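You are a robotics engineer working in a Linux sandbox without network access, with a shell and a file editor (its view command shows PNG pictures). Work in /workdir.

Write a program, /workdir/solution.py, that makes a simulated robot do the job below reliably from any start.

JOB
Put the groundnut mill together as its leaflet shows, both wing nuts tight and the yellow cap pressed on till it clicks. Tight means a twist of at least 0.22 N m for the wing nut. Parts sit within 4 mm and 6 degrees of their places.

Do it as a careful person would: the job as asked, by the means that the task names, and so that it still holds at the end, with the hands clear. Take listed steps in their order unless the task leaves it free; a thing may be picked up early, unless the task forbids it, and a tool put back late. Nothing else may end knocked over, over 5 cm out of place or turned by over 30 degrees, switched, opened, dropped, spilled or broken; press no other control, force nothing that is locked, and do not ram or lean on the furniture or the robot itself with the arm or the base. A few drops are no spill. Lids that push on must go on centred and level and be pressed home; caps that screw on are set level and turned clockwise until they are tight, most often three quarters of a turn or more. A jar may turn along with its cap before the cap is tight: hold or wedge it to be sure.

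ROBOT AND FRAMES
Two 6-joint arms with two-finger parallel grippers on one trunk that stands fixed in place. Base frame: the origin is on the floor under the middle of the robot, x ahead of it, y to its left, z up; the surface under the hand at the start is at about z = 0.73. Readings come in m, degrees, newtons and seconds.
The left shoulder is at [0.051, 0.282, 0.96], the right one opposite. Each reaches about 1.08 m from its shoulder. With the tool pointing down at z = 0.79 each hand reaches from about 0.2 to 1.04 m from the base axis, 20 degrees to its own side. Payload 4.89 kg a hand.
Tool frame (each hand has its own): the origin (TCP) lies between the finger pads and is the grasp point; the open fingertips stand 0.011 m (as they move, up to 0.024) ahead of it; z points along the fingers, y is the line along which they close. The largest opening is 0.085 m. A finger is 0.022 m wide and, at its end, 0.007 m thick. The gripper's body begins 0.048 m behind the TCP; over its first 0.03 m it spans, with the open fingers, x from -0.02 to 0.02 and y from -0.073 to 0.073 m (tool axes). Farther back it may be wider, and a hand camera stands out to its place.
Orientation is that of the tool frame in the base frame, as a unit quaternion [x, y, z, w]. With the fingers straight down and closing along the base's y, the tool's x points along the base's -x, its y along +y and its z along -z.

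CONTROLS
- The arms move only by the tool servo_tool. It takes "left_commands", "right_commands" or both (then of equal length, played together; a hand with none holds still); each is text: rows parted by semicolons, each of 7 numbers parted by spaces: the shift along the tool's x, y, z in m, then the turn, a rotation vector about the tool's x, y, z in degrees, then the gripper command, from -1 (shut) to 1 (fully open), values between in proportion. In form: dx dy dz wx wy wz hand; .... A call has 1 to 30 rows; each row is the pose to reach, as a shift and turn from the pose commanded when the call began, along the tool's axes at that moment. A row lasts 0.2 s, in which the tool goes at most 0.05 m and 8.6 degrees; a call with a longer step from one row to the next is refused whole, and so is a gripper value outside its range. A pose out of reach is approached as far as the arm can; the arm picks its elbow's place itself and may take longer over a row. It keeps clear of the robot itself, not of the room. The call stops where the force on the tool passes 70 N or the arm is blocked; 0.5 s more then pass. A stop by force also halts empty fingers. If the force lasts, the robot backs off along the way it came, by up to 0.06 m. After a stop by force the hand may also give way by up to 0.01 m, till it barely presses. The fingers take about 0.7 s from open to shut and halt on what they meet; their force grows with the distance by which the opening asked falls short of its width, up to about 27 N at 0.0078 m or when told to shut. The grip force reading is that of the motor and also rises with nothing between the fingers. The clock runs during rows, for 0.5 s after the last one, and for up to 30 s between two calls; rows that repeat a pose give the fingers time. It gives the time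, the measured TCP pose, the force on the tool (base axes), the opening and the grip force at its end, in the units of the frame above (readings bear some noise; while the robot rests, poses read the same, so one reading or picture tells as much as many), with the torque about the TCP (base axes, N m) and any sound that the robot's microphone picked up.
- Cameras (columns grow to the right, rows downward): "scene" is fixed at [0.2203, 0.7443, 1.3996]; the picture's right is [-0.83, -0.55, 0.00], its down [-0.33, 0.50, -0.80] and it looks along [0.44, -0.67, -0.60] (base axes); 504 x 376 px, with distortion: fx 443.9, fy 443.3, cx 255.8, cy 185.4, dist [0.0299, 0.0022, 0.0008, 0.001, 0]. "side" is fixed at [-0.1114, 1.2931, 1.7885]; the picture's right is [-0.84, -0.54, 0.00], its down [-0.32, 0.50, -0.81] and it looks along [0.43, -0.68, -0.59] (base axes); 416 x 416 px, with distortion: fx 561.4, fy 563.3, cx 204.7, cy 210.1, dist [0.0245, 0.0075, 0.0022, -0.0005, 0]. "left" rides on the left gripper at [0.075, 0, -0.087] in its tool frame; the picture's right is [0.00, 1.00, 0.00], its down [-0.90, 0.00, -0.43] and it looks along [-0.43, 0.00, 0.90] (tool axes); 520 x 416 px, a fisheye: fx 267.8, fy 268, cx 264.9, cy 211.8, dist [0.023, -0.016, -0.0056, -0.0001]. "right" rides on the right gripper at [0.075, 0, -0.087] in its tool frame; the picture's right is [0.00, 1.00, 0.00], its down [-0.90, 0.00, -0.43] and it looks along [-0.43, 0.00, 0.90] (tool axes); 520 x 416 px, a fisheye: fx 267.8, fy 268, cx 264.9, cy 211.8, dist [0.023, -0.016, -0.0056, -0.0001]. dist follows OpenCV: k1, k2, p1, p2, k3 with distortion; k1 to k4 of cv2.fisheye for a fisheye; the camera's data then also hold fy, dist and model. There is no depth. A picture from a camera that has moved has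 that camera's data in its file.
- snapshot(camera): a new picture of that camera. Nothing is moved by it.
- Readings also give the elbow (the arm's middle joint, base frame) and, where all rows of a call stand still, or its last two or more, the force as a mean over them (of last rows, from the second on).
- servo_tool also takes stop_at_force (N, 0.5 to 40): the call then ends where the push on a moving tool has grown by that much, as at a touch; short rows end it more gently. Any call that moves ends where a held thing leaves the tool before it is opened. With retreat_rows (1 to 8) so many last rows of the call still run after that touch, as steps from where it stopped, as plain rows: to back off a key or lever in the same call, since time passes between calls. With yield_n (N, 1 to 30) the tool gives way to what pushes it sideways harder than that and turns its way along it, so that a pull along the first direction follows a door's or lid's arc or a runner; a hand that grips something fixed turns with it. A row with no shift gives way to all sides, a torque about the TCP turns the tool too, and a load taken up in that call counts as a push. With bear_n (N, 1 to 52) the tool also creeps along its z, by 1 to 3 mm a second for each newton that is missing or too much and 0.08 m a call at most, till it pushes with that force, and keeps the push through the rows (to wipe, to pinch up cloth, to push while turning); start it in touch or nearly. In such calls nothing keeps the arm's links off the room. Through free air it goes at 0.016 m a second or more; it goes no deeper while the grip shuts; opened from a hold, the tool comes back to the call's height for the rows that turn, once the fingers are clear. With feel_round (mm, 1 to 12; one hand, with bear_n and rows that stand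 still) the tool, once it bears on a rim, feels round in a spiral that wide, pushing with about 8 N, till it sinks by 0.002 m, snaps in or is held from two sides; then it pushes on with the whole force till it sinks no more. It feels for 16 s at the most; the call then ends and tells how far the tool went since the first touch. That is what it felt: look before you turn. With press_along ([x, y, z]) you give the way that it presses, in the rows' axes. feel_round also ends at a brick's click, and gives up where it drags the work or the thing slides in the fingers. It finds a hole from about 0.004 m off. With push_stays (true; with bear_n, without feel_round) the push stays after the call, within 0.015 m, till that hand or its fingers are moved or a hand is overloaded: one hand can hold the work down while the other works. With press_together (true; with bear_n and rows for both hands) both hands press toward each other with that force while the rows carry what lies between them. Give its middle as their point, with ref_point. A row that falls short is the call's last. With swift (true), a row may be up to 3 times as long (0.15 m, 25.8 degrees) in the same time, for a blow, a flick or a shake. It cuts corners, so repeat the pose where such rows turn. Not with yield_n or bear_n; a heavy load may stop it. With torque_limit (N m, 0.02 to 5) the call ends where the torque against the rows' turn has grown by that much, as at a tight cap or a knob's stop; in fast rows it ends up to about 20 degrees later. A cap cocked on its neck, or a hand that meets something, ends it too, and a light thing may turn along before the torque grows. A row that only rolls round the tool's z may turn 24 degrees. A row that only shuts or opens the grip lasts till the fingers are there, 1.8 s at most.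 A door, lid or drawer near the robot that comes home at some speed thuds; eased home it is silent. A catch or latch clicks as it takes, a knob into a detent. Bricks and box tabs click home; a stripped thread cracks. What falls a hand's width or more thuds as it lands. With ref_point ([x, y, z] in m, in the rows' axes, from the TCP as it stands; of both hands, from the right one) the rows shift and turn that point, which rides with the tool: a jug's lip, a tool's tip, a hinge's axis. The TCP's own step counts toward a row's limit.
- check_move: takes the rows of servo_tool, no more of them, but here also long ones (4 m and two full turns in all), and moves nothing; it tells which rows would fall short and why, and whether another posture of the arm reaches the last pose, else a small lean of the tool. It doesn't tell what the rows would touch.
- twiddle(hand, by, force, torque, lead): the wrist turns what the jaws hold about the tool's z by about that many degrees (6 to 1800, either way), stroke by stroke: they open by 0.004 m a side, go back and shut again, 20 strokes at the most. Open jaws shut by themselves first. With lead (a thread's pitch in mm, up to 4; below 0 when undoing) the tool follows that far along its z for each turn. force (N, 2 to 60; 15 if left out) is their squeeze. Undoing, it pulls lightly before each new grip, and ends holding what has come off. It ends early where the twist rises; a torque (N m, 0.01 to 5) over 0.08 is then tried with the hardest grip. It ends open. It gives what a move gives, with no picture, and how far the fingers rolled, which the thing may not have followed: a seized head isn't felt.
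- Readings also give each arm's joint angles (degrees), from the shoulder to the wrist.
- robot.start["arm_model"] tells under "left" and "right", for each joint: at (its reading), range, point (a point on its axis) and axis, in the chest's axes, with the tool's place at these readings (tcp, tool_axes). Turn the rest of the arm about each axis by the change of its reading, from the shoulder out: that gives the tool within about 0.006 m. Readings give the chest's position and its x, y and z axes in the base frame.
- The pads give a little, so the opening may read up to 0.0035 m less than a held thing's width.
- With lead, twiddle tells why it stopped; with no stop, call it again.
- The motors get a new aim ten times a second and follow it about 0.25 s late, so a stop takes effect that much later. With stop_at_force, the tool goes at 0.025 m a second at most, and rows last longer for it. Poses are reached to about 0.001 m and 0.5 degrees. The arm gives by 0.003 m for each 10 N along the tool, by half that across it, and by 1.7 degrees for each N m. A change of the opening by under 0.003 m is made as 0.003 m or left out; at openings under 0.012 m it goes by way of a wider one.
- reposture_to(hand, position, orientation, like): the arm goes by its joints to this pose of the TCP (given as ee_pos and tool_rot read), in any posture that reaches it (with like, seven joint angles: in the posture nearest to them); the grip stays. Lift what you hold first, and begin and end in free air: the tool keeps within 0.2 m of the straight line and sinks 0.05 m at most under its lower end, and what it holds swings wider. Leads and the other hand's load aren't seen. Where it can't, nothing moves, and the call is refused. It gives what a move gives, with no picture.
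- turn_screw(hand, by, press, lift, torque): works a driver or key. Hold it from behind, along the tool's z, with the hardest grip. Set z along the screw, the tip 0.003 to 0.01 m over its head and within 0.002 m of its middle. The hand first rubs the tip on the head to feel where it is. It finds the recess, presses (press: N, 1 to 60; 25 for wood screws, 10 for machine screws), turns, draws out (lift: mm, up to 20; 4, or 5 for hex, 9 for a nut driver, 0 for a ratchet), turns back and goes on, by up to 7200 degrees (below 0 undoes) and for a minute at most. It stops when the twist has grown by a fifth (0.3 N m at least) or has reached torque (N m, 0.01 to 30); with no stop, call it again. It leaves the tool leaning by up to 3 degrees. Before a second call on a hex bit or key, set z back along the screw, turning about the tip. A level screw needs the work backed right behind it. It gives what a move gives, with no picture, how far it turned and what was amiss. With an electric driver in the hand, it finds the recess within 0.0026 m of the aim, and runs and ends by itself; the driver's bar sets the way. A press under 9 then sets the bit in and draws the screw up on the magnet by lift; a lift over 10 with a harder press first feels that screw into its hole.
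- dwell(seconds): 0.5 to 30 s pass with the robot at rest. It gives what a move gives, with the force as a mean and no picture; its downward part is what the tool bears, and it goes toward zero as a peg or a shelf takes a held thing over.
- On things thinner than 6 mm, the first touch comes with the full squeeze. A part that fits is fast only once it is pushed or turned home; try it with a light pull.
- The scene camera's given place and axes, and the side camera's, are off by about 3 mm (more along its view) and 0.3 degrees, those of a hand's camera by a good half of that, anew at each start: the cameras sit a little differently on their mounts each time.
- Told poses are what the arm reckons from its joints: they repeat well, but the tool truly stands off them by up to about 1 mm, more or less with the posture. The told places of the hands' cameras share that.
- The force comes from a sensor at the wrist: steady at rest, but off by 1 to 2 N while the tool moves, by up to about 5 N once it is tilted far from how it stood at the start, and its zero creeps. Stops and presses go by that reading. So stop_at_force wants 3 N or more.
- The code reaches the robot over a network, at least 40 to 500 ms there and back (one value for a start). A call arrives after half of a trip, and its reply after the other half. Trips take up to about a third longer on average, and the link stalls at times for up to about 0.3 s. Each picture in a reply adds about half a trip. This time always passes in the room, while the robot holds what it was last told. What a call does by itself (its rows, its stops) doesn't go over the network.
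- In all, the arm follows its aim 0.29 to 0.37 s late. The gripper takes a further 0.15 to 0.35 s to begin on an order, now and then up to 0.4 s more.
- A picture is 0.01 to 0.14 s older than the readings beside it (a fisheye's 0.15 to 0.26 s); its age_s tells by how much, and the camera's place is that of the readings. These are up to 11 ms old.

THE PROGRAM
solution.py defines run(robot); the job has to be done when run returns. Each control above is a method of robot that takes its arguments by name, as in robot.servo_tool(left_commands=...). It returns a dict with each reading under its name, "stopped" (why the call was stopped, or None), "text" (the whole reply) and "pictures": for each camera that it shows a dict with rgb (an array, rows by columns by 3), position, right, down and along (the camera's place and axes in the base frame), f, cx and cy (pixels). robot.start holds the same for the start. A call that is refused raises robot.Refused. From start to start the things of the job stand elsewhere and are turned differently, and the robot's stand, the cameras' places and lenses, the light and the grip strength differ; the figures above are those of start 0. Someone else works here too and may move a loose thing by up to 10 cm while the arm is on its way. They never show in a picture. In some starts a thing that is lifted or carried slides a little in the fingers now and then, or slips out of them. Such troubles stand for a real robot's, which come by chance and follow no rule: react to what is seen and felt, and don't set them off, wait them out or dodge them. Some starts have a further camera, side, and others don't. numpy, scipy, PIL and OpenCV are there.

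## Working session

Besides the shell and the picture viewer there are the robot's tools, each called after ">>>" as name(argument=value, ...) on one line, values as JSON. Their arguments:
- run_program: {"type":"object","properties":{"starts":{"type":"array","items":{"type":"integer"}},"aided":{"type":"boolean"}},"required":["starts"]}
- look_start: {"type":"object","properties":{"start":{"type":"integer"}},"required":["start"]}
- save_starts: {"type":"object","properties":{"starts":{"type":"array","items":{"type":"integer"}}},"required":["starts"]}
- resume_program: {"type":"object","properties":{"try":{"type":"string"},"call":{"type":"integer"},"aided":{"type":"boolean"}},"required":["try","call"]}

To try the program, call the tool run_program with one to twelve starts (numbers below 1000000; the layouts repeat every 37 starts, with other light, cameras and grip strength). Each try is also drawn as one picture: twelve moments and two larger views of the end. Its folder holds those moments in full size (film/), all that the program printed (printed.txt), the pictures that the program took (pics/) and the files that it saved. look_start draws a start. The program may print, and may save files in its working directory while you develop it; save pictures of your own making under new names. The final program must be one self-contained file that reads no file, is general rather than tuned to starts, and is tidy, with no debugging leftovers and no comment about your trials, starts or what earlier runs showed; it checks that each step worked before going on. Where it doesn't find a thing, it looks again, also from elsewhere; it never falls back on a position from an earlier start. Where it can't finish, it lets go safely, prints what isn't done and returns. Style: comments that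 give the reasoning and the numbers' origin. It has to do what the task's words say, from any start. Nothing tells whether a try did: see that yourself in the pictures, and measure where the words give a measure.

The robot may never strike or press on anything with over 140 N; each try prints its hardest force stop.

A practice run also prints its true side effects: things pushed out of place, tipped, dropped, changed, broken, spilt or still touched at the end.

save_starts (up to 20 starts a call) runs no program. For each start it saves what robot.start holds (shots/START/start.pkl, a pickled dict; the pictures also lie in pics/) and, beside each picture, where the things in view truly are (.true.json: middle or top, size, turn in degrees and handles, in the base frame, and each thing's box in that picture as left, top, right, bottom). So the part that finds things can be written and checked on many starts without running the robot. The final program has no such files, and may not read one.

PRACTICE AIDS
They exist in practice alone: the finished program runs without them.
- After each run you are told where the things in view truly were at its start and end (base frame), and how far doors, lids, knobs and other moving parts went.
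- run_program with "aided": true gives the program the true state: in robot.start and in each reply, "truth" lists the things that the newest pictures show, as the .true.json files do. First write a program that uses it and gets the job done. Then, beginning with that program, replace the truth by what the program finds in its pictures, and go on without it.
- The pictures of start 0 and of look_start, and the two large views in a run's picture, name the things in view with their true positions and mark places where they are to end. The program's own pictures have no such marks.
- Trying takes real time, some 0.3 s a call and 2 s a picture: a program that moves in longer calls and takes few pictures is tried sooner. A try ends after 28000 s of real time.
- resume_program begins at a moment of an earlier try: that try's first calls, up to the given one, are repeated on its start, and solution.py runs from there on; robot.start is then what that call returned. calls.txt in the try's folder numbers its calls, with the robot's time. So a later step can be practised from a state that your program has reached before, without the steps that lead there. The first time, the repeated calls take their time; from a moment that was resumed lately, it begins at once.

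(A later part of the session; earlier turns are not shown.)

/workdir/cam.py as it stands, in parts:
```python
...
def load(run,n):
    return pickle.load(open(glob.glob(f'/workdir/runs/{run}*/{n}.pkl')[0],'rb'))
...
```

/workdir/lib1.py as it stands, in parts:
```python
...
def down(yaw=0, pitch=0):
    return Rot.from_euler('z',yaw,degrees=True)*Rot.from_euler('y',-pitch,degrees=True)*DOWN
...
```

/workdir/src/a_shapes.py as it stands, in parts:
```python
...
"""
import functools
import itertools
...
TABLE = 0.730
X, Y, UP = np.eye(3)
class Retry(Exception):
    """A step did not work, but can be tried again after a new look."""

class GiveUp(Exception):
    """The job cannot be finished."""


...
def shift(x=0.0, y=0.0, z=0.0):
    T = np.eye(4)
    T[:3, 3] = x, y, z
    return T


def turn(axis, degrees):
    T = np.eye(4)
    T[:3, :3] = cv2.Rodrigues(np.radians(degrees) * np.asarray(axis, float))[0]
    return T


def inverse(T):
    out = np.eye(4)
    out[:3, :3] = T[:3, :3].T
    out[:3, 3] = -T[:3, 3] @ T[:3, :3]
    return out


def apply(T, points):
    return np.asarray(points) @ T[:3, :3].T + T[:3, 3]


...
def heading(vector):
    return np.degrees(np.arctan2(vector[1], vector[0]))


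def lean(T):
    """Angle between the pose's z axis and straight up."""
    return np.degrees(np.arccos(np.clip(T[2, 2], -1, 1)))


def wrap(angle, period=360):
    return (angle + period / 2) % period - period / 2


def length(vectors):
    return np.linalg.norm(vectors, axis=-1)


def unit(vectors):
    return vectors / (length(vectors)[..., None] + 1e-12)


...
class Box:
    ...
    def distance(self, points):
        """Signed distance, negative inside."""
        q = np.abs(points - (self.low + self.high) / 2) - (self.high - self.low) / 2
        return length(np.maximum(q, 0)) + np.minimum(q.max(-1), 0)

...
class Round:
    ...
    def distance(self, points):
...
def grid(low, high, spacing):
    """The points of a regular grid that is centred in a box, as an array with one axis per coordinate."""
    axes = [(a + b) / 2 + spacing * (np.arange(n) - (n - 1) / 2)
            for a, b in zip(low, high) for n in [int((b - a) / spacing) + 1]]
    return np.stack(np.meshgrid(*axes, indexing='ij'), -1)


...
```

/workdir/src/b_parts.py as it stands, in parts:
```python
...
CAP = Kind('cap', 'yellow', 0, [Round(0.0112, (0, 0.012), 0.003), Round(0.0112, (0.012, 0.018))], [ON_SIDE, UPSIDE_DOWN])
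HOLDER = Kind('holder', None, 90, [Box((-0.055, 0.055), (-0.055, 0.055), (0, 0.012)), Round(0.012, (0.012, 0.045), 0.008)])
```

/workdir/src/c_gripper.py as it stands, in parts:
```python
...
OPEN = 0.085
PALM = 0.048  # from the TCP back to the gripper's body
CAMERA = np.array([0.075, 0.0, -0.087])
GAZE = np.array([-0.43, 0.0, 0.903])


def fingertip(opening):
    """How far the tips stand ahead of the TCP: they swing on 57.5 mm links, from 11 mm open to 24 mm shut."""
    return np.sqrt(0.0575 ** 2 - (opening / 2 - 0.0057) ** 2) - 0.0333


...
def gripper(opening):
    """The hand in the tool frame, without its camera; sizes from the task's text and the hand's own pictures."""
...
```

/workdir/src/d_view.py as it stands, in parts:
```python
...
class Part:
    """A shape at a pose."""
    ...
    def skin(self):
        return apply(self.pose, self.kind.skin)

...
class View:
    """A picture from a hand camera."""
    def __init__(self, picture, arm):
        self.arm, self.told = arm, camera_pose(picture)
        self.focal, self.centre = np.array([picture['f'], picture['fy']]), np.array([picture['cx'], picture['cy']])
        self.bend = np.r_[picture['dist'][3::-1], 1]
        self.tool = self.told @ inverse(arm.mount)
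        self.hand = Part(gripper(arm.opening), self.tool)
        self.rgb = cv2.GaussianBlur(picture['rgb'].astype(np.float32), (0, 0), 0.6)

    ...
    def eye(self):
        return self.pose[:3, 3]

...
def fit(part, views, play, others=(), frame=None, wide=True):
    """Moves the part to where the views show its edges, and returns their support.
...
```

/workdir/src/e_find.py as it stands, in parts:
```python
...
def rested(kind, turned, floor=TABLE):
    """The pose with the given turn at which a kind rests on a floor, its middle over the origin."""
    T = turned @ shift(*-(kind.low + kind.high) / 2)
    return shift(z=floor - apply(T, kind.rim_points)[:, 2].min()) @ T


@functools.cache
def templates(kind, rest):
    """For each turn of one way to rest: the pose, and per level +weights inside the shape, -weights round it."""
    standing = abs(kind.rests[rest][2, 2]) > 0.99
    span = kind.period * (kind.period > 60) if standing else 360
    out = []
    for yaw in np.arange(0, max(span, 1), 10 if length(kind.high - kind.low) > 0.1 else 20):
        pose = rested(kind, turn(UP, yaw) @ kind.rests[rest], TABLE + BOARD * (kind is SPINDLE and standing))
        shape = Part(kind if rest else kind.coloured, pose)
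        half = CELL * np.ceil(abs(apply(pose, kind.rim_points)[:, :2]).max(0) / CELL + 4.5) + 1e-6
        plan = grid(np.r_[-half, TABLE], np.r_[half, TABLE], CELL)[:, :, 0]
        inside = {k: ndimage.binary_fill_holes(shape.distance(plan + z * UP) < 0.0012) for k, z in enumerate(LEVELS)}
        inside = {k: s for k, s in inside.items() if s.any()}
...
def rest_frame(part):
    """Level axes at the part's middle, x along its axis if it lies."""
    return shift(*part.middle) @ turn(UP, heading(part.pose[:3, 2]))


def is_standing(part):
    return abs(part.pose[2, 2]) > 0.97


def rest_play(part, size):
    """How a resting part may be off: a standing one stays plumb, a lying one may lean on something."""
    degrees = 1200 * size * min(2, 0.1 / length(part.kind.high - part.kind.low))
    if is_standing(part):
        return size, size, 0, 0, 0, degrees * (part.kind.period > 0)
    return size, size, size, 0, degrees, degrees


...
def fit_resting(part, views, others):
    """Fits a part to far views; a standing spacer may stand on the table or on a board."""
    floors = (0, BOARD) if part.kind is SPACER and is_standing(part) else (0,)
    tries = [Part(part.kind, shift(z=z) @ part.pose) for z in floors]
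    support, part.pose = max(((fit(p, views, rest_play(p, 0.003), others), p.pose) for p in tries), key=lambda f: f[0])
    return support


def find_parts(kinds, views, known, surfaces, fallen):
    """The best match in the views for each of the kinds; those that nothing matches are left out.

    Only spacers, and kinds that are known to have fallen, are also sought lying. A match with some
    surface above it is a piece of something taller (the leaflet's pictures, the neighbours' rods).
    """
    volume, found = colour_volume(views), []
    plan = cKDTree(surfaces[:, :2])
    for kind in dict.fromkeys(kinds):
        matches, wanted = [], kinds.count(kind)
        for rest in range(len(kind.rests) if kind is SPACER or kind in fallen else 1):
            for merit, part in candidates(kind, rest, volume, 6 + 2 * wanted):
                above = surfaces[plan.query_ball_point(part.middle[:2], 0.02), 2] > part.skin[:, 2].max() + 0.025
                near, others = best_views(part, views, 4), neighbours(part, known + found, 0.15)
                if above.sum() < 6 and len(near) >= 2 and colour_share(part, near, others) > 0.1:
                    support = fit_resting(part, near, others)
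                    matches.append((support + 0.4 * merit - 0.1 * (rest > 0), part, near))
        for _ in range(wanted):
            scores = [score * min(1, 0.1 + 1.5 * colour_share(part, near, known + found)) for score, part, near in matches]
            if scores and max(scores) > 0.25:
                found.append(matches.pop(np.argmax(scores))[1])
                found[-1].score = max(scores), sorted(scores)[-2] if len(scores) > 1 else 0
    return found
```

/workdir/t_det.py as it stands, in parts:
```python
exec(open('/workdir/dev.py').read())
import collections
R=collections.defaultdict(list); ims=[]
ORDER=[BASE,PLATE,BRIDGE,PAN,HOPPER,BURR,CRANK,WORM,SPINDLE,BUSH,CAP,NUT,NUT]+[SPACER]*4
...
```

```bash
cd /workdir && df -h . | tail -1 && python3 - <<'E'
import pickle,json
st=pickle.load(open('shots/5/start.pkl','rb'))
print(st.keys()); p=st['pictures']['left']; print({k:v for k,v in p.items() if k!='rgb'})
for s in (0,5,9,20):
    st=pickle.load(open(f'shots/{s}/start.pkl','rb')); print(st['left_ee_pos'],st['left_tool_rot'],st['pictures']['left']['position']-__import__('numpy').array(st['left_ee_pos']),st['pictures']['left']['along'])
E
ls runs/023_start1/pics | head -5; cat runs/023_start1/pics/$(ls runs/023_start1/pics | grep json | head -1); tail -12 runs/020_start111/printed.txt | cut -c1-250; cat exp3.py | head -40
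```

```text
/dev/vda        252G  2.2G   79G   3% /
dict_keys(['stopped', 'text', 'time_s', 'left_ee_pos', 'left_tool_rot', 'left_force', 'left_moment', 'left_grip_width', 'left_finger_force', 'left_joint angles', 'left_elbow', 'right_ee_pos', 'right_tool_rot', 'right_force', 'right_moment', 'right_grip_width', 'right_finger_force', 'right_joint angles', 'right_elbow', 'chest position', 'chest axes', 'pictures', 'arm_model'])
{'position': array([0.5552, 0.3346, 1.1771]), 'right': array([-4.0e-04,  1.0e+00, -2.3e-03]), 'down': array([0.9026, 0.0014, 0.4306]), 'along': array([ 0.4306, -0.0019, -0.9026]), 'f': 267.8, 'cx': 264.9, 'cy': 211.8, 'fy': 268.0, 'dist': array([ 0.023 , -0.016 , -0.0056, -0.0001]), 'model': 'fisheye', 'age_s': 0.211}
[0.6681, 0.2468, 1.0366] [0.0, 1.0, 0.0, 0.0] [-0.0755 -0.0006  0.0879] [ 4.296e-01  6.000e-04 -9.030e-01]
[0.6305, 0.3351, 1.0893] [0.0, 1.0, 0.0, 0.0] [-0.0753 -0.0005  0.0878] [ 0.4306 -0.0019 -0.9026]
[0.5999, 0.188, 1.0122] [0.0, 1.0, 0.0, -0.001] [-0.0745  0.0007  0.088 ] [ 4.297e-01  2.000e-04 -9.030e-01]
[0.6617, 0.2819, 1.0442] [0.0, 1.0, 0.0, 0.0] [-0.0757 -0.0004  0.0876] [ 4.305e-01  9.000e-04 -9.026e-01]
000_left.json
000_left.png
000_right.json
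000_right.png
000_scene.json
{"position": [0.5907, 0.4377, 1.1097], "right": [0.0011, 1.0, -0.0016], "down": [0.9033, -0.0003, 0.429], "along": [0.429, -0.002, -0.9033], "f": 267.8, "cx": 264.9, "cy": 211.8, "fy": 268.0, "dist": [0.023, -0.016, -0.0056, -0.0001], "model": "fisheye", "age_s": 0.226}inch yaw 30.4 [0.24 0.01 0.3 ] 0.0173 20.9 []
inch yaw 27.8 [-0.35  0.07  0.4 ] 0.0176 20.2 []
inch yaw 24.7 [ 0.27 -0.14  0.46] 0.0176 20.9 []
    true wing nut [0.754, 0.216, 0.906] -124.0 0 [0.897, 0.915]
    true mill base [0.756, 0.148, 0.823] -89.0 0 [0.73, 0.917]
 down t 707.8 p [ 0.5544 -0.0923  0.7629] F [ 0.4 -0.3  0.2] M [0.04 0.06 0.02] w 0.0376 0.0 []
 grip t 710.2 p [ 0.5544 -0.0923  0.763 ] F [0.2 0.  0.8] M [0.04 0.03 0.03] w 0.0256 21.0 []
    true mill crank [0.701, 0.19, 1.026] 90.0 0 [0.996, 1.055]
 lower 0.0280 t 726.3 p [0.7555 0.1483 0.958 ] F [ 0.4 -0.3  1.4] M [-0.1   0.11  0.02] w 0.0256 20.6 ['stopped in row 14 (left hand): F']
 open t 728.5 p [0.7555 0.1483 0.958 ] F [0.9 0.1 0.6] M [-0.02  0.14  0.01] w 0.036 0.1 []
    true mill crank [0.76, 0.191, 0.952] 84.0 3 [0.921, 0.984]
ABORT t 744.9 p [0.9167 0.0819 0.7945] F [0.3 0.1 0.8] M [-0.01  0.05  0.  ] w 0.052 0.1 ['the left forearm leant on something, up to 80 N', 'hardest press of base, trunk or arm so far: 79 N', 'stopped in row 9 (left hand): the arm was blocked (forea
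def run(robot):
    L=Arm(robot,'left'); Rr=Arm(robot,'right')
    B=np.array([0.7557,0.148,0.73]); U=np.array([np.cos(np.radians(91)),np.sin(np.radians(91)),0])
    def turn(a0,a1,dz=0,per=22,**kw):
        n=int(np.ceil(abs(a1-a0)/per))
        r=L.send([(L.pc+dz*k/n*UP,down(a0+(a1-a0)*k/n),L.g) for k in range(1,n+1)],**kw)
        if r['stopped']: L.sync()
        return r
    yaw=lambda: np.degrees(np.arctan2(*(L.R.apply([0,1,0])[[0,1]]*[-1,1])))
    P=B+0.068*U; P[2]=0.901+tip(0.0164)
    L.move(g=G(0.048),hold=3); L.move(P,down(90))
    for k in range(8):
        L.move(g=-1,hold=3); L.log(' grip')
        r=turn(90,-90,dz=-0.0006,per=12,torque_limit=0.2); L.log(f' turn {k} yaw {yaw():.1f}')
        if r['stopped']: break
        L.move(g=G(0.048),hold=3); L.snap(); L.tell('nut')
        turn(-90,90,dz=0.0006)
    L.snap('nut_tight'); L.tell('nut'); L.tell('base')
    for k in range(6):
        if abs(L.m[2])>0.36: break
        a=yaw(); L.send([(L.pc,L.Rc*Rot.from_euler('z',2,degrees=True),-1)]*3); L.log(f' inch yaw {yaw():.1f}')
    L.snap(); L.tell('nut'); L.tell('base')
    L.move(g=G(0.03),hold=3); L.log(' open'); L.move(L.pc+0.1*UP); L.move([0.6,0.1,1.03],down(0))
    # crank
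    L.snap(); t=[t for t in L.truth if 'crank' in t['name']][0]
    d=np.array([np.cos(np.radians(t['yaw'])),np.sin(np.radians(t['yaw']))])
    L.over([0.55,-0.09,0.9],down(0)); L.snap('crank_pre'); t=[t for t in L.truth if 'crank' in t['name']][0]; print(t)
    hub=np.array(t['centre'][:2])-0.042*d
    h=pick(L,hub,0.733,0.026,t['yaw']); L.move(L.pc+0.1*UP); L.snap('crank_held')
    L.over([0.7,0.148,1.03],down(0)); L.snap(); sp=[t for t in L.truth if 'spindle' in t['name']]; print(sp)
    sy=[t for t in sp if t['name']=='mill spindle'][0]['yaw']
    insert(L,B+h+[0,0,0.223],0.04,down(wrap(sy-30,60)+30),name='crank',z=1.03,lim=0.025); release(L,0.036,'crank')
    h,gy,y=fetch(L,'cap',[0.58,-0.03],0.733,0.019,0); L.move(L.pc+0.1*UP); L.snap('cap_held')
    insert(L,B+h+[0,0,0.223],0.02,down(0),name='cap',z=1.03,feel=0)
    for f in (8,14,20,26):
        r=L.move(hold=8,bear_n=f); L.log(f' press {f}')
        if 'click' in r['text']: break
    release(L,0.03,'cap')
    R=down(55,35); L.move([0.6,0.4,1.08]); Rr.move(aim(B+[0,0,0.18],0.25,R),R); Rr.snap('o4')
```

```bash
cd /workdir && python3 - <<'E'
import re
def sub(f,a,b):
    s=open(f).read(); assert a in s,(f,a); open(f,'w').write(s.replace(a,b))
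sub('src/d_view.py',"""        self.tool = self.told @ inverse(arm.mount)
        self.hand = Part(gripper(arm.opening), self.tool)
""","""        self.hand = Part(gripper(arm.opening), arm.pose)
""")
sub('src/b_parts.py',"Box((-0.055, 0.055), (-0.055, 0.055), (0, 0.012))","Box((-0.06, 0.06), (-0.06, 0.06), (0, 0.012))")
sub('src/e_find.py',"""                found[-1].score = max(scores), sorted(scores)[-2] if len(scores) > 1 else 0
""","")
sub('src/e_find.py',"fit(p, views, rest_play(p, 0.003), others), p.pose)","fit(p, views, rest_play(p, 0.003), others, rest_frame(p)), p.pose)")
sub('src/c_gripper.py',"""PALM = 0.048  # from the TCP back to the gripper's body
CAMERA = np.array([0.075, 0.0, -0.087])
GAZE = np.array([-0.43, 0.0, 0.903])
""","""PALM = 0.048  # from the TCP back to the gripper's body
PAD = 0.011  # half a finger's width
CAMERA = Box((-0.056, 0.098), (-0.017, 0.017), (-0.116, -0.08))  # with its bracket
DOWN = turn(Y, 180)
""")
open('src/c_gripper.py','a').write('''

@functools.cache
def hand_points(opening):
    """Points about 5 mm apart on the hand and its camera, in the tool frame."""
    points = []
    for solid in (*gripper(opening).solids, CAMERA):
        axes = [np.linspace(a, b, 2 + int((b - a) / 0.005)) for a, b in zip(solid.low, solid.high)]
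        block = np.stack(np.meshgrid(*axes), -1).reshape(-1, 3)
        points.append(block[abs(solid.distance(block) + 0.0015) < 0.0025])
    return np.vstack(points)
''')
E
cat > src/g_arm.py <<'E'


# --------------------------------------------------------------------------------------- obstacles

TIGHT, SNUG, ROOMY = 0.003, 0.006, 0.015  # sideways margins


class Relief:
    """The height of what stands on the table, cell by cell.

    Each thing counts as a column down to the table, so a hand that is clear at some pose can also come
    and go straight from above.
    """
    CORNER, CELL, SIZE = np.array([0.0, -0.8]), 0.0015, np.array([900, 1200])

    def __init__(self, *clouds):
        points = np.vstack([np.empty((0, 3)), *clouds])
        self.tops = {0: np.full(self.SIZE, TABLE, np.float32)}
        np.maximum.at(self.tops[0], self.cells(points), points[:, 2])

    def cells(self, points):
        return tuple(np.clip(((points[:, :2] - self.CORNER) / self.CELL).astype(int), 0, self.SIZE - 1).T)

    def height(self, points, margin):
        if margin not in self.tops:
            size = 2 * round(margin / self.CELL) + 1
            self.tops[margin] = cv2.dilate(self.tops[0], cv2.getStructuringElement(cv2.MORPH_ELLIPSE, (size, size)))
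        return self.tops[margin][self.cells(points)]

    def lift(self, points, margin):
        """How far the points have to rise to be clear; less than 0 if they are."""
        return (self.height(points, margin) - points[:, 2]).max()


# -------------------------------------------------------------------------------------------- arms
# The links' sizes are those of robot.start['arm_model'].

UPPER_ARM, FOREARM = 0.425, 0.392
SPAN = 0.809  # shoulder to the forearm's end, with the elbow still bent by 16 degrees
WRIST = 0.242  # from the TCP back to the wrist
WRIST_AHEAD, WRIST_ASIDE = 0.100, 0.134  # from the forearm's end to the wrist
MOST_ROLL = 168  # the last joint ends at 175
LIMB = np.array([p for p in grid((-0.06, -0.06, -0.06), (0.06, 0.06, 0), 0.0149).reshape(-1, 3) if abs(length(p) - 0.047) < 0.005])
BRISK, STEADY, SLOW, CREEP = 0.04, 0.025, 0.005, 0.003  # per row of 0.2 s


def raised(pose, z):
    return shift(z=z) @ pose


class Arm:
    def __init__(self, robot, name):
        self.robot, self.name, self.side = robot, name, 1 if name == 'left' else -1
        self.shoulder = np.add(robot.start['chest position'], robot.start['arm_model'][name]['point'][0])
        self.mount_error = np.eye(4)
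        self.wood = np.array([165.0, 125.0, 108.0])
        self.asked = OPEN
        self.load = None  # the part in the fingers, its pose in the tool frame
        self.read(robot.start)

    def read(self, reply):
        self.pose = shift(*reply[f'{self.name}_ee_pos'])
        self.pose[:3, :3] = Rotation.from_quat(reply[f'{self.name}_tool_rot']).as_matrix()
        self.opening = np.clip(reply[f'{self.name}_grip_width'], 0, OPEN)
        self.twist = np.dot(reply[f'{self.name}_moment'], self.pose[:3, 2])
        self.heard = 'heard' in reply['text']

    def look(self):
        return View(self.robot.snapshot(camera=self.name)['pictures'][self.name], self)

    # What the arm can reach, and where its links are then

    def posture(self, pose):
        """The level direction of the arm's plane, the forearm's end, and the last joint's angle (anticlockwise)."""
        z = pose[:3, 2]
        out = pose[:3, 3] - WRIST * z - self.shoulder
        facing = np.arctan2(out[1], out[0]) + self.side * np.arcsin(min(1, WRIST_ASIDE / length(out[:2])))
        ahead, left = np.array([np.cos(facing), np.sin(facing), 0]), np.array([-np.sin(facing), np.cos(facing), 0])
        link = unit(np.cross(z, left))
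        end = self.shoulder + out - WRIST_AHEAD * link + self.side * WRIST_ASIDE * left
        return ahead, end, np.degrees(np.arctan2(link @ pose[:3, 1], -link @ pose[:3, 0])) * -1

    def spare(self, pose):
        """How much farther the arm could stretch at the pose; less than 0 if it cannot take the pose."""
        ahead, end, roll = self.posture(pose)
        if abs(roll) > MOST_ROLL or pose[2, 2] > -0.45 or (end - self.shoulder) @ ahead < 0.12:
            return -1.0
        return SPAN - length(end - self.shoulder)

    def limbs(self, pose):
        """Points on the underside of the forearm and the wrist."""
        ahead, end, _ = self.posture(pose)
        out = end - self.shoulder
        span = min(length(out), SPAN)
        rise = np.arctan2(out[2], out @ ahead) + np.arccos((UPPER_ARM ** 2 + span ** 2 - FOREARM ** 2) / (2 * UPPER_ARM * span))
        elbow = self.shoulder + UPPER_ARM * (np.cos(rise) * ahead + np.sin(rise) * UP)
        chain = [elbow, end, end - self.side * WRIST_ASIDE * np.cross(UP, ahead), *apply(pose, np.outer((-WRIST, -0.18), UP))]
        middles = np.vstack([np.linspace(a, b, 2 + int(length(b - a) / 0.03)) for a, b in zip(chain, chain[1:])])
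        return (middles[:, None] + LIMB).reshape(-1, 3)

    def aimed(self, position, roll=0.0, pitch=0.0):
        """A pose near the position that the arm can take: fingers down, rolled from the arm's plane, pitched outward."""
        position = np.array(position, float)
        while True:
            facing = heading(self.posture(shift(*position) @ DOWN)[0])
            pose = shift(*position) @ turn(UP, facing) @ turn(Y, -pitch) @ turn(UP, roll) @ DOWN
            if length(self.posture(pose)[1] - self.shoulder) < SPAN - 0.002:
                return pose
            position += 0.005 * unit((self.shoulder - position) * (1, 1, 0))

    # Paths

    def split(self, pose):
        """Position, tilt (a level rotation vector) and yaw, the yaw counted as the last joint has to turn."""
        tilt = unit(np.cross(pose[:3, 2], UP)) * (180 - lean(pose))
        ahead, _, roll = self.posture(pose)
        about = heading(ahead) + roll
        return np.r_[pose[:3, 3], tilt, about + wrap(heading(-(turn(tilt, -1) @ pose)[:3, 0]) - about)]

    def line(self, start, goal, pace):
        """Poses after start up to goal; a row may turn by 8.6 degrees."""
        a, b = self.split(start), self.split(goal)
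        rows = max(length((b - a)[:3]) / pace, length((b - a)[3:6] + (b - a)[6] * UP) / 7.8)
        return [shift(*p[:3]) @ turn(p[3:6], 1) @ turn(UP, p[6]) @ DOWN for p in np.linspace(a, b, 2 + int(rows))[1:]]

    def route(self, start, goal, relief, opening, load):
        """Poses from above start to above goal that clear the relief, or None.

        An empty hand stays high. A load stays low, and goes round tall things rather than over them.
        """
        body = np.vstack([hand_points(opening), *([load.skin] if load else [])])
        level = (min if load else max)(start[2, 3], goal[2, 3])
        straight = self.line(start, goal, STEADY)
        middle = straight[len(straight) // 2]
        across = unit(np.cross((goal - start)[:3, 3], UP))
        inward = unit((self.shoulder - middle[:3, 3]) * (1, 1, 0))
        routes = []
        for detour in (0 * UP, 0.1 * across, -0.1 * across, 0.08 * inward, 0.16 * inward):
            via = shift(*detour) @ middle
            poses = [start, *self.line(start, via, STEADY), *self.line(via, goal, STEADY)] if detour.any() else [start, *straight]
            need = np.array([p[2, 3] + 0.012 + max(relief.lift(apply(p, body), ROOMY), relief.lift(self.limbs(p), ROOMY))
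                             for p in poses])
            # The arm rounds corners, so it rises a row early; and it does not dip between two obstacles.
            need = ndimage.maximum_filter1d(need, 3)
            need = np.minimum(np.maximum.accumulate(need), np.maximum.accumulate(need[::-1])[::-1])
            poses = [next((high for z in np.linspace(max(level, least), least, 8) for high in [raised(p, z - p[2, 3])]
                           if self.spare(high) > -0.004), None) for p, least in zip(poses, need)]
            if all(p is not None for p in poses):
                routes.append((np.mean([p[2, 3] for p in poses]) + 0.3 * length(detour), poses))
                if not load or need.max() <= max(need[0], level) + 0.03:
                    break
        return min(routes, key=lambda r: r[0])[1] if routes else None

    # Moves

    def send(self, steps, **options):
        """Plays steps that are given in the tool frame. Returns whether one of the options ended the call."""
        command = 2 * self.asked / OPEN - 1
        rows = [(*T[:3, 3], *Rotation.from_matrix(T[:3, :3]).as_rotvec(degrees=True), command) for T in steps]
        text = '; '.join(' '.join(f'{value:.5f}' for value in row) for row in rows)
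        reply = self.robot.servo_tool(**{f'{self.name}_commands': text}, **options)
        self.read(reply)
        why = reply['stopped'] or ''
        if self.load and ('left the tool' in why or self.opening < 0.0015):
            kind, self.load = self.load.kind, None
            raise Slipped(kind)
        if 'blocked' in why or 'its limit' in why:
            raise Retry(f'the {self.name} arm met something')
        return bool(why)

    def follow(self, poses, pace, **options):
        """Goes through the poses, and returns whether it stopped at a touch.

        Steps are taken from the measured pose, so each call also makes up for what the last one missed.
        """
        rows = [p for a, b in zip([self.pose, *poses], poses) for p in self.line(a, b, pace)]
        rows += rows[-1:] * 2  # the arm is 0.3 s behind its aim, and a picture another 0.2 s
        while rows:
            turned = np.cumsum([np.degrees(Rotation.from_matrix(a[:3, :3].T @ b[:3, :3]).magnitude())
                                for a, b in zip([self.pose, *rows], rows[:30])])
            count = (turned < 175).sum()
            if self.send([inverse(self.pose) @ p for p in rows[:count]], **options):
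                return True
            rows = rows[count:]
        if length((self.pose - poses[-1])[:3, 3]) > 0.005:
            raise Retry(f'the {self.name} arm fell short')
        return False

    def travel(self, goal, relief):
        """Up, across and down to the goal; by touch where it comes down close beside something."""
        poses = self.route(self.pose, goal, relief, self.asked if self.load is None else self.load.opening, self.load)
        if poses is None:
            raise Retry(f'the {self.name} arm has no free way')
        if poses[0][2, 3] > self.pose[2, 3] + 0.003:
            self.follow([raised(self.pose, min(0.02, poses[0][2, 3] - self.pose[2, 3])), poses[0]], STEADY)
        self.follow(poses, STEADY if self.load else BRISK)
        body = np.vstack([hand_points(self.asked if self.load is None else self.load.opening), *([self.load.skin] if self.load else [])])
        close = np.clip(relief.lift(apply(goal, body), SNUG) + 0.008, 0, max(0, self.pose[2, 3] - goal[2, 3]))
        if abs(self.pose[2, 3] - goal[2, 3] - close) > 0.002:
            self.follow([raised(goal, close)], STEADY)
        if close > 0.002 and self.follow([goal], SLOW, stop_at_force=8):
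            raise Retry(f'the {self.name} hand came down on something')

    def settle(self, goal):
        """The joints stick by about 0.5 mm: so come from the same side each time, until the goal is met."""
        for _ in range(3):
            miss = inverse(self.pose) @ goal
            if length((self.pose - goal)[:2, 3]) < 0.00025 and Rotation.from_matrix(miss[:3, :3]).magnitude() < 0.003:
                break
            back = shift(0, 0.0015, 0.003) @ goal
            self.follow([back, back, goal], STEADY)

    def touch(self, depth, pace=CREEP, force=4):
        """Straight down by depth; returns whether it met something on the way."""
        return self.follow([raised(self.pose, -depth)], pace, stop_at_force=force)

    def press(self, force, rows, **options):
        return self.send([np.eye(4)] * rows, bear_n=force, press_along=list(-self.pose[2, :3]), **options)

    def roll(self, degrees, pace=22, sink=0.0, **options):
        """Turns about the tool's z (clockwise, seen from above) and sinks meanwhile."""
        shares = np.linspace(0, 1, 1 + int(np.ceil(abs(degrees) / pace)))[1:]
        return self.send([shift(z=sink * s) @ turn(UP, degrees * s) for s in (*shares, 1, 1)], **options)

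    def set_fingers(self, opening):
        if opening != self.asked:
            self.asked = opening
            self.send([np.eye(4)] * 4)
E
python3 - <<'E'
def sub(f,a,b):
    s=open(f).read(); assert a in s,(f,a); open(f,'w').write(s.replace(a,b))
sub('/workdir/src/a_shapes.py','''class GiveUp(Exception):''','''class Slipped(Retry):
    def __init__(self, kind):
        super().__init__(f'the {kind.name} slipped out of the fingers')
        self.kind = kind


class GiveUp(Exception):''')
E
cat > t_arm.py <<'E'
exec(open('/workdir/dev.py').read())
class R: start=pickle.load(open('shots/5/start.pkl','rb'))
for n in ('left','right'):
    A=Arm(R,n); print(A.posture(A.pose),R.start[n+'_joint angles'],R.start[n+'_elbow'],A.limbs(A.pose).shape,A.limbs(A.pose)[:len(LIMB)].mean(0))
    for roll in (0,60,-150):
        for pitch in (0,30):
            P=A.aimed((0.7,0.1,0.9),roll,pitch); print(roll,pitch,A.posture(P)[2].round(1),A.split(P),P[:3,2], abs(A.line(A.pose,P,0.02)[-1]-P).max())
print(len(hand_points(0.03)),len(LIMB))
E
python3 t_arm.py
```

```text
(array([0.9962, 0.0868, 0.    ]), array([0.5192, 0.4599, 1.3313]), np.float64(-4.978720501983502)) [-5.0, 9.7, 0.0, 87.3, 97.0, 90.0, -5.0] [0.1321, 0.419, 1.3789] (1710, 3) [0.1316 0.4261 1.3591]
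0 0 -0.0 [  0.7      0.1      0.9     -0.      -0.       0.     -15.7614] [ 0. -0. -1.] 0.0
0 30 -0.0 [  0.7      0.1      0.9     -8.149  -28.872    0.     -15.7614] [ 0.4812 -0.1358 -0.866 ] 9.067746553625966e-13
60 0 60.0 [ 0.7     0.1     0.9     0.     -0.      0.     44.2386] [ 0.  0. -1.] 1.1102230246251565e-16
60 30 60.0 [  0.7      0.1      0.9     -8.149  -28.872    0.      44.2386] [ 0.4812 -0.1358 -0.866 ] 8.728018308090668e-13
-150 0 -150.0 [   0.7       0.1       0.9      -0.        0.        0.     -165.7614] [-0. -0. -1.] 4.440892098500626e-16
-150 30 -150.0 [   0.7       0.1       0.9      -8.149   -28.872     0.     -165.7614] [ 0.4812 -0.1358 -0.866 ] 8.729683642627606e-13
(array([0.9898, 0.1422, 0.    ]), array([ 0.5   , -0.3569,  1.2689]), np.float64(-8.177375204020553)) [8.2, 9.3, 0.0, 97.1, 106.3, 90.0, 8.2] [0.1269, -0.403, 1.3791] (1710, 3) [ 0.1277 -0.4104  1.3596]
0 0 0.0 [ 0.7     0.1     0.9     0.     -0.      0.     29.7445] [ 0.  0. -1.] 0.0
0 30 0.0 [  0.7      0.1      0.9     14.884  -26.0474   0.      29.7445] [ 0.4341  0.2481 -0.866 ] 9.067746553625966e-13
60 0 60.0 [ 0.7     0.1     0.9     0.     -0.      0.     89.7445] [ 0.  0. -1.] 1.205632815803881e-16
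60 30 60.0 [  0.7      0.1      0.9     14.884  -26.0474   0.      89.7445] [ 0.4341  0.2481 -0.866 ] 7.87370169064161e-13
-150 0 -150.0 [   0.7       0.1       0.9      -0.        0.        0.     -120.2555] [-0. -0. -1.] 1.1102230246251565e-16
-150 30 -150.0 [   0.7       0.1       0.9      14.884   -26.0474    0.     -120.2555] [ 0.4341  0.2481 -0.866 ] 7.873146579129298e-13
5470 57
```

```bash
cd /workdir && python3 - <<'E'
def sub(f,a,b):
    s=open(f).read(); assert a in s,(f,a); open(f,'w').write(s.replace(a,b))
f='src/g_arm.py'
sub(f,"np.degrees(np.arctan2(link @ pose[:3, 1], -link @ pose[:3, 0])) * -1","-np.degrees(np.arctan2(link @ pose[:3, 1], -link @ pose[:3, 0]))")
sub(f,'''        poses = self.route(self.pose, goal, relief, self.asked if self.load is None else self.load.opening, self.load)
''','''        opening = round(self.opening, 3) if self.load else self.asked
        poses = self.route(self.pose, goal, relief, opening, self.load)
''')
sub(f,'''        body = np.vstack([hand_points(self.asked if self.load is None else self.load.opening), *([self.load.skin] if self.load else [])])
        close = np.clip(relief.lift(apply(goal, body), SNUG) + 0.008, 0, max(0, self.pose[2, 3] - goal[2, 3]))
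''','''        close = np.clip(relief.lift(apply(goal, carried(opening, self.load)), SNUG) + 0.006, 0, max(0, self.pose[2, 3] - goal[2, 3]))
''')
sub(f,"body = np.vstack([hand_points(opening), *([load.skin] if load else [])])","body = carried(opening, load)")
sub(f,'''class Arm:
''','''def carried(opening, load):
    """The points of a hand and of what it holds, in the tool frame."""
    return np.vstack([hand_points(opening), *([load.skin] if load else [])])


class Arm:
''')
sub(f,'''        self.read(reply)
        why =''','''        self.read(reply)
        note_call(self, steps, options, reply)  #dbg
        why =''')
sub(f,'''        return View(self.robot.snapshot(camera=self.name)['pictures'][self.name], self)
''','''        return note_view(self, self.robot.snapshot(camera=self.name))  #dbg
        return View(self.robot.snapshot(camera=self.name)['pictures'][self.name], self)
''')
E
cat > src/h_plan.py <<'E'


# ---------------------------------------------------------------------------------- grips and seats

EVERY_WAY = range(0, 360, 15)
PITCHES = (0, 15, -15, 30, -30, 45, -45)

# How a standing part is taken. height: of the pads' lowest corner over the part's foot. yaws: at 0 the fingers
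# close along the part's y. gap: room beside each open finger. aside: the grip's distance from the part's axis.
Hold = collections.namedtuple('Hold', 'height width yaws gap aside pitches', defaults=(EVERY_WAY, 0.006, 0.0, PITCHES))
HOLDS = {
    BASE: Hold(0.018, 0.0395),
    PAN: Hold(0.015, 0.047, gap=0.0055),  # too wide for the hand: by its inner tube
    BUSH: Hold(0.027, 0.031),
    SPINDLE: Hold(0.153, 0.013, range(30, 360, 60), gap=0.007),  # on two flats
    BURR: Hold(0.0025, 0.0575),
    WORM: Hold(0.024, 0.024),
    SPACER: Hold(0.046, 0.018),
    PLATE: Hold(0.002, 0.071, (0, 15, -15, 30, -30, 180, 165, -165, 150, -150)),
    HOPPER: Hold(0.047, 0.004, gap=0.007, aside=0.043, pitches=(30, -30, 38, -38, 45, -45)),  # too wide: by its rim
    BRIDGE: Hold(0.002, 0.032, (0, 180)),
    NUT: Hold(0.0035, 0.0164, (0, 180), gap=0.007),  # its wings stand out at both sides of the pads
    CRANK: Hold(0.009, 0.0256, (90, -90)),  # closing across its arm, the pads would let it swing down
    CAP: Hold(0.003, 0.0223),
}
BY_WING_TIPS = Hold(0.008, 0.039, (90, -90))

# Where a part that has toppled is taken: points on it, the width there, and whether the fingers have to close along its x.
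TOPPLED = {
    BUSH: ([(0, 0, 0.030)], 0.031, False),
    SPINDLE: ([(0, 0, 0.10), (0, 0, 0.12)], 0.014, False),
    WORM: ([(0, 0, 0.022)], 0.024, False),
    SPACER: ([(0, 0, 0.034), (0, 0, 0.048)], 0.018, False),
    HOPPER: ([(0, 0, 0.004)], 0.033, False),
    NUT: ([(0, 0, 0.012)], 0.039, True),
    CRANK: ([(0.0855, 0, 0.035)], 0.021, True),
    CAP: ([(0, 0, 0.009)], 0.0223, False),
}

# The leaflet's order. x: along the base. z: of the part's foot over the table.
# entries: the heights of its foot at which it has to find a post, a hole or a hexagon on the way down.
Seat = collections.namedtuple('Seat', 'kind x z entries')
POST_TOP, SPINDLE_TOP, SMALL_HEX, BIG_HEX = 0.187, 0.2225, 0.212, 0.194
THREAD = 0.0075  # how far over the bridge a wing nut comes to rest on its thread
SEATS = [Seat(BUSH, 0, 0.019, (0.044,)),
         Seat(PAN, 0, 0.014, (0.055, 0.044)),
         Seat(SPINDLE, 0, 0.021, (0.055,)),
         Seat(BURR, 0, 0.061, (SPINDLE_TOP, BIG_HEX)),
         Seat(WORM, 0, 0.076, (SPINDLE_TOP, BIG_HEX)),
         *[Seat(SPACER, x, 0.014, (POST_TOP,)) for x in POSTS],
         Seat(PLATE, 0, 0.078, (SPINDLE_TOP, POST_TOP)),
         Seat(HOPPER, 0, 0.081, (SPINDLE_TOP, 0.116, 0.090)),
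         *[Seat(SPACER, x, 0.090, (POST_TOP,)) for x in POSTS],
         Seat(BRIDGE, 0, 0.155, (SPINDLE_TOP, BIG_HEX, POST_TOP)),
         *[Seat(NUT, x, 0.167 + THREAD, (POST_TOP,)) for x in POSTS],
         Seat(CRANK, 0, 0.194, (SPINDLE_TOP, SMALL_HEX)),
         Seat(CAP, 0, 0.216, (SPINDLE_TOP,))]

# pose: of the TCP. held: the part, with its pose in the tool frame.
Grip = collections.namedtuple('Grip', 'cost arm pose held width opening')
# goal: the pose of the part, which the fingers let go of when it is still rise above that.
Plan = collections.namedtuple('Plan', 'cost grip goal rise')


def grip_pose(point, yaw, pitch, width, aside=0.0):
    """The TCP with the pads' lowest corner at the point's height, and most of the pads over the point."""
    sine, cosine = np.sin(np.radians(abs(pitch))), np.cos(np.radians(pitch))
    front = shift(np.sign(pitch) * PAD * (cosine - 1 + abs(pitch) / 45), aside, PAD * sine)
    return shift(*point) @ turn(UP, yaw) @ front @ turn(Y, -pitch) @ DOWN @ shift(z=-fingertip(width))


def is_upright(part):
    return part.pose[2, 2] > 0.97


def grip_poses(part, rough):
    """Yields the TCP's pose, the part's pose, the width and the gap of each way to take a part.

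    Rough grips are good for moving it, but not for putting it in its seat.
    """
    kind = part.kind
    if is_upright(part) or kind is HOPPER and not is_standing(part):
        for hold in [HOLDS[kind], *[BY_WING_TIPS] * (rough and kind is NUT)]:
            for yaw, pitch, aside in itertools.product(hold.yaws, hold.pitches, {hold.aside, -hold.aside}):
                yield part.pose @ grip_pose((0, 0, hold.height), yaw, pitch, hold.width, aside), part.pose, hold.width, hold.gap
    elif kind in TOPPLED and (rough or kind not in (NUT, CRANK)):
        points, width, along_x = TOPPLED[kind]
        either_end_up = [part.pose @ shift(z=kind.height) @ DOWN] * (kind is SPACER)
        for pose in (part.pose, *either_end_up):
            first = heading(pose[:3, 0]) + 90 if along_x else heading(pose[:3, 2])
            yaws = EVERY_WAY if is_standing(part) and not along_x else (first, first + 180)
            for (x, y, z), yaw, pitch in itertools.product(apply(pose, points), yaws, (*PITCHES, 38, -38, 55, -55)):
                yield grip_pose((x, y, max(z - 0.010, TABLE + 0.002)), yaw, pitch, width), pose, width, 0.007


def strain(arm, pose, relief):
    """A cost for the arm's posture: tilted or nearly stretched, it is less exact. None if it is out of reach or in the way."""
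    spare = arm.spare(pose)
    if spare < 0 or relief.lift(arm.limbs(pose), SNUG) > 0:
        return None
    return (180 - lean(pose)) / 15 + max(0, 1 - spare / 0.03) + max(0, abs(arm.posture(pose)[2]) - 120) / 100


def crowding(points, relief):
    """A cost for how near things are to the points; None if they touch."""
    return next((cost for margin, cost in ((ROOMY, 0.0), (SNUG, 0.8), (TIGHT, 2.5)) if relief.lift(points, margin) < -0.0005), None)


def hover_over(part, grip):
    """The pose over a grip from which the part is looked at: the fingertips 20 mm over it, or over its nearby part."""
    tips = apply(grip.pose, hand_points(grip.opening))[:, 2].min()
    return raised(grip.pose, np.clip(part.skin[:, 2].max() + 0.02 - tips, 0.035, 0.07))


def find_grips(arms, part, relief, rough=False):
    """All grips on the part that an arm can take among the things in the relief."""
    own, grips = Relief(part.skin), []
    for pose, part_pose, width, gap in grip_poses(part, rough):
        opening = min(round(width + 2 * gap, 3), OPEN)
        points = apply(pose, hand_points(opening))
        crowded = crowding(points, relief)
        if crowded is None or own.lift(points, TIGHT / 2) > 0:
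            continue
        held = Part(part.kind, inverse(pose) @ part_pose)
        for arm in arms:
            cost = strain(arm, pose, relief)
            if cost is not None and arm.spare(raised(pose, 0.035)) >= 0:
                grips.append(Grip(cost + crowded, arm, pose, held, width, opening))
    return grips


def first_with_a_way(plans, relief, above):
    """The cheapest plan for which there is a way from the grip to above the goal."""
    for plan in sorted(plans, key=lambda p: p.cost)[:25]:
        grip = plan.grip
        if grip.arm.route(grip.pose, raised(plan.goal, above) @ inverse(grip.held.pose), relief, round(grip.width, 3), grip.held):
            return plan
    return None


def plan_seating(grips, seat, goals, relief):
    """The best of the grips, and of the goals (the seat at each of its turns), for putting a part in its seat.

    Where the hand would meet the spindle or a post it lets go early, once the part is 20 mm past its last entry,
    and the part slides the rest of the way.
    """
    most_rise, above = max(0.0, seat.entries[-1] - 0.02 - seat.z), seat.entries[0] + 0.008 - seat.z
    judged, plans = {}, []

    def judge(grip, pose):
        points = apply(pose, hand_points(grip.opening))
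        rise, roomy = (max(0.0, relief.lift(points, margin) + 0.0008) for margin in (TIGHT, SNUG))
        if rise > most_rise + 0.0015 or seat.kind is NUT and lean(pose) < 179 or grip.arm.spare(raised(pose, above)) < 0:
            return None, 0
        rise += 0.003 * (rise > 0.0015)
        cost = strain(grip.arm, raised(pose, rise), relief)
        return cost if cost is None else cost + (roomy > rise + 0.002) + 10 * rise + 300 * max(0, rise - 0.065), rise

    for grip, goal in itertools.product(grips, goals):
        pose = goal @ inverse(grip.held.pose)
        key = grip.arm.name, grip.opening, *np.round(pose[:3].ravel(), 3)
        if key not in judged:
            judged[key] = judge(grip, pose)
        cost, rise = judged[key]
        if cost is not None:
            rolled = abs(grip.arm.posture(pose)[2] - grip.arm.posture(grip.pose)[2])
            plans.append(Plan(grip.cost + cost + rolled / 400, grip, goal, rise))
    return first_with_a_way(plans, relief, above)


def plan_staging(grips, part, relief, area):
    """The best plan for standing a part on a free spot in the area, well within reach.

    A toppled part is turned upright about the line between the pads, or as far as the wrist allows.
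    """
    spots = grid((0.45, -0.3, TABLE), (0.9, 0.55, TABLE), 0.015).reshape(-1, 3)
    spots = spots[area.find_simplex(spots[:, :2]) >= 0]
    room = relief.CELL * ndimage.distance_transform_edt(relief.height_map(TIGHT) < TABLE + 0.001)[relief.cells(spots)]
    wanted = length(part.kind.high[:2] - part.kind.low[:2]) / 2 + 0.04
    plans = []
    for grip in sorted(grips, key=lambda g: g.cost)[:60]:
        arm, pose = grip.arm, grip.pose @ grip.held.pose
        far = np.maximum(length((spots - arm.shoulder)[:, :2]) - 0.78, 0)
        costs = 60 * np.maximum(wanted - room, 0) + 40 * far + 2 * length(spots - part.middle)
        axis = unit(np.cross(pose[:3, 2], UP)) if not is_standing(part) else grip.pose[:3, 1]
        for righted in {lean(pose), min(lean(pose), 105), min(lean(pose), 90)}:
            for k, sign, yaw in itertools.product(np.argsort(costs)[:40:10], {1, -1 if lean(pose) > 165 else 1}, range(0, 360, 45)):
                goal = shift(*spots[k][:2]) @ rested(part.kind, turn(UP, yaw) @ turn(axis, sign * righted) @ shift(*-pose[:3, 3]) @ pose)
                tool = goal @ inverse(grip.held.pose)
                cost = strain(arm, tool, relief)
                crowded = None if cost is None else crowding(apply(raised(tool, 0.001), carried(grip.opening, grip.held)), relief)
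                if crowded is not None:
                    plans.append(Plan(grip.cost + costs[k] + cost + crowded + lean(goal) / 8 + abs(wrap(yaw)) / 400, grip, goal, 0.0))
        if len(plans) > 150:
            break
    return first_with_a_way(plans, relief, 0.02)
E
python3 - <<'E'
def sub(f,a,b):
    s=open(f).read(); assert a in s,(f,a); open(f,'w').write(s.replace(a,b))
sub('/workdir/src/g_arm.py','''    def height(self, points, margin):
''','''    def height_map(self, margin):
''')
sub('/workdir/src/g_arm.py','''        return self.tops[margin][self.cells(points)]
''','''        return self.tops[margin]

    def height(self, points, margin):
        return self.height_map(margin)[self.cells(points)]
''')
sub('/workdir/src/a_shapes.py','import functools','import collections\nimport functools')
E
```

```text
(no output)
```

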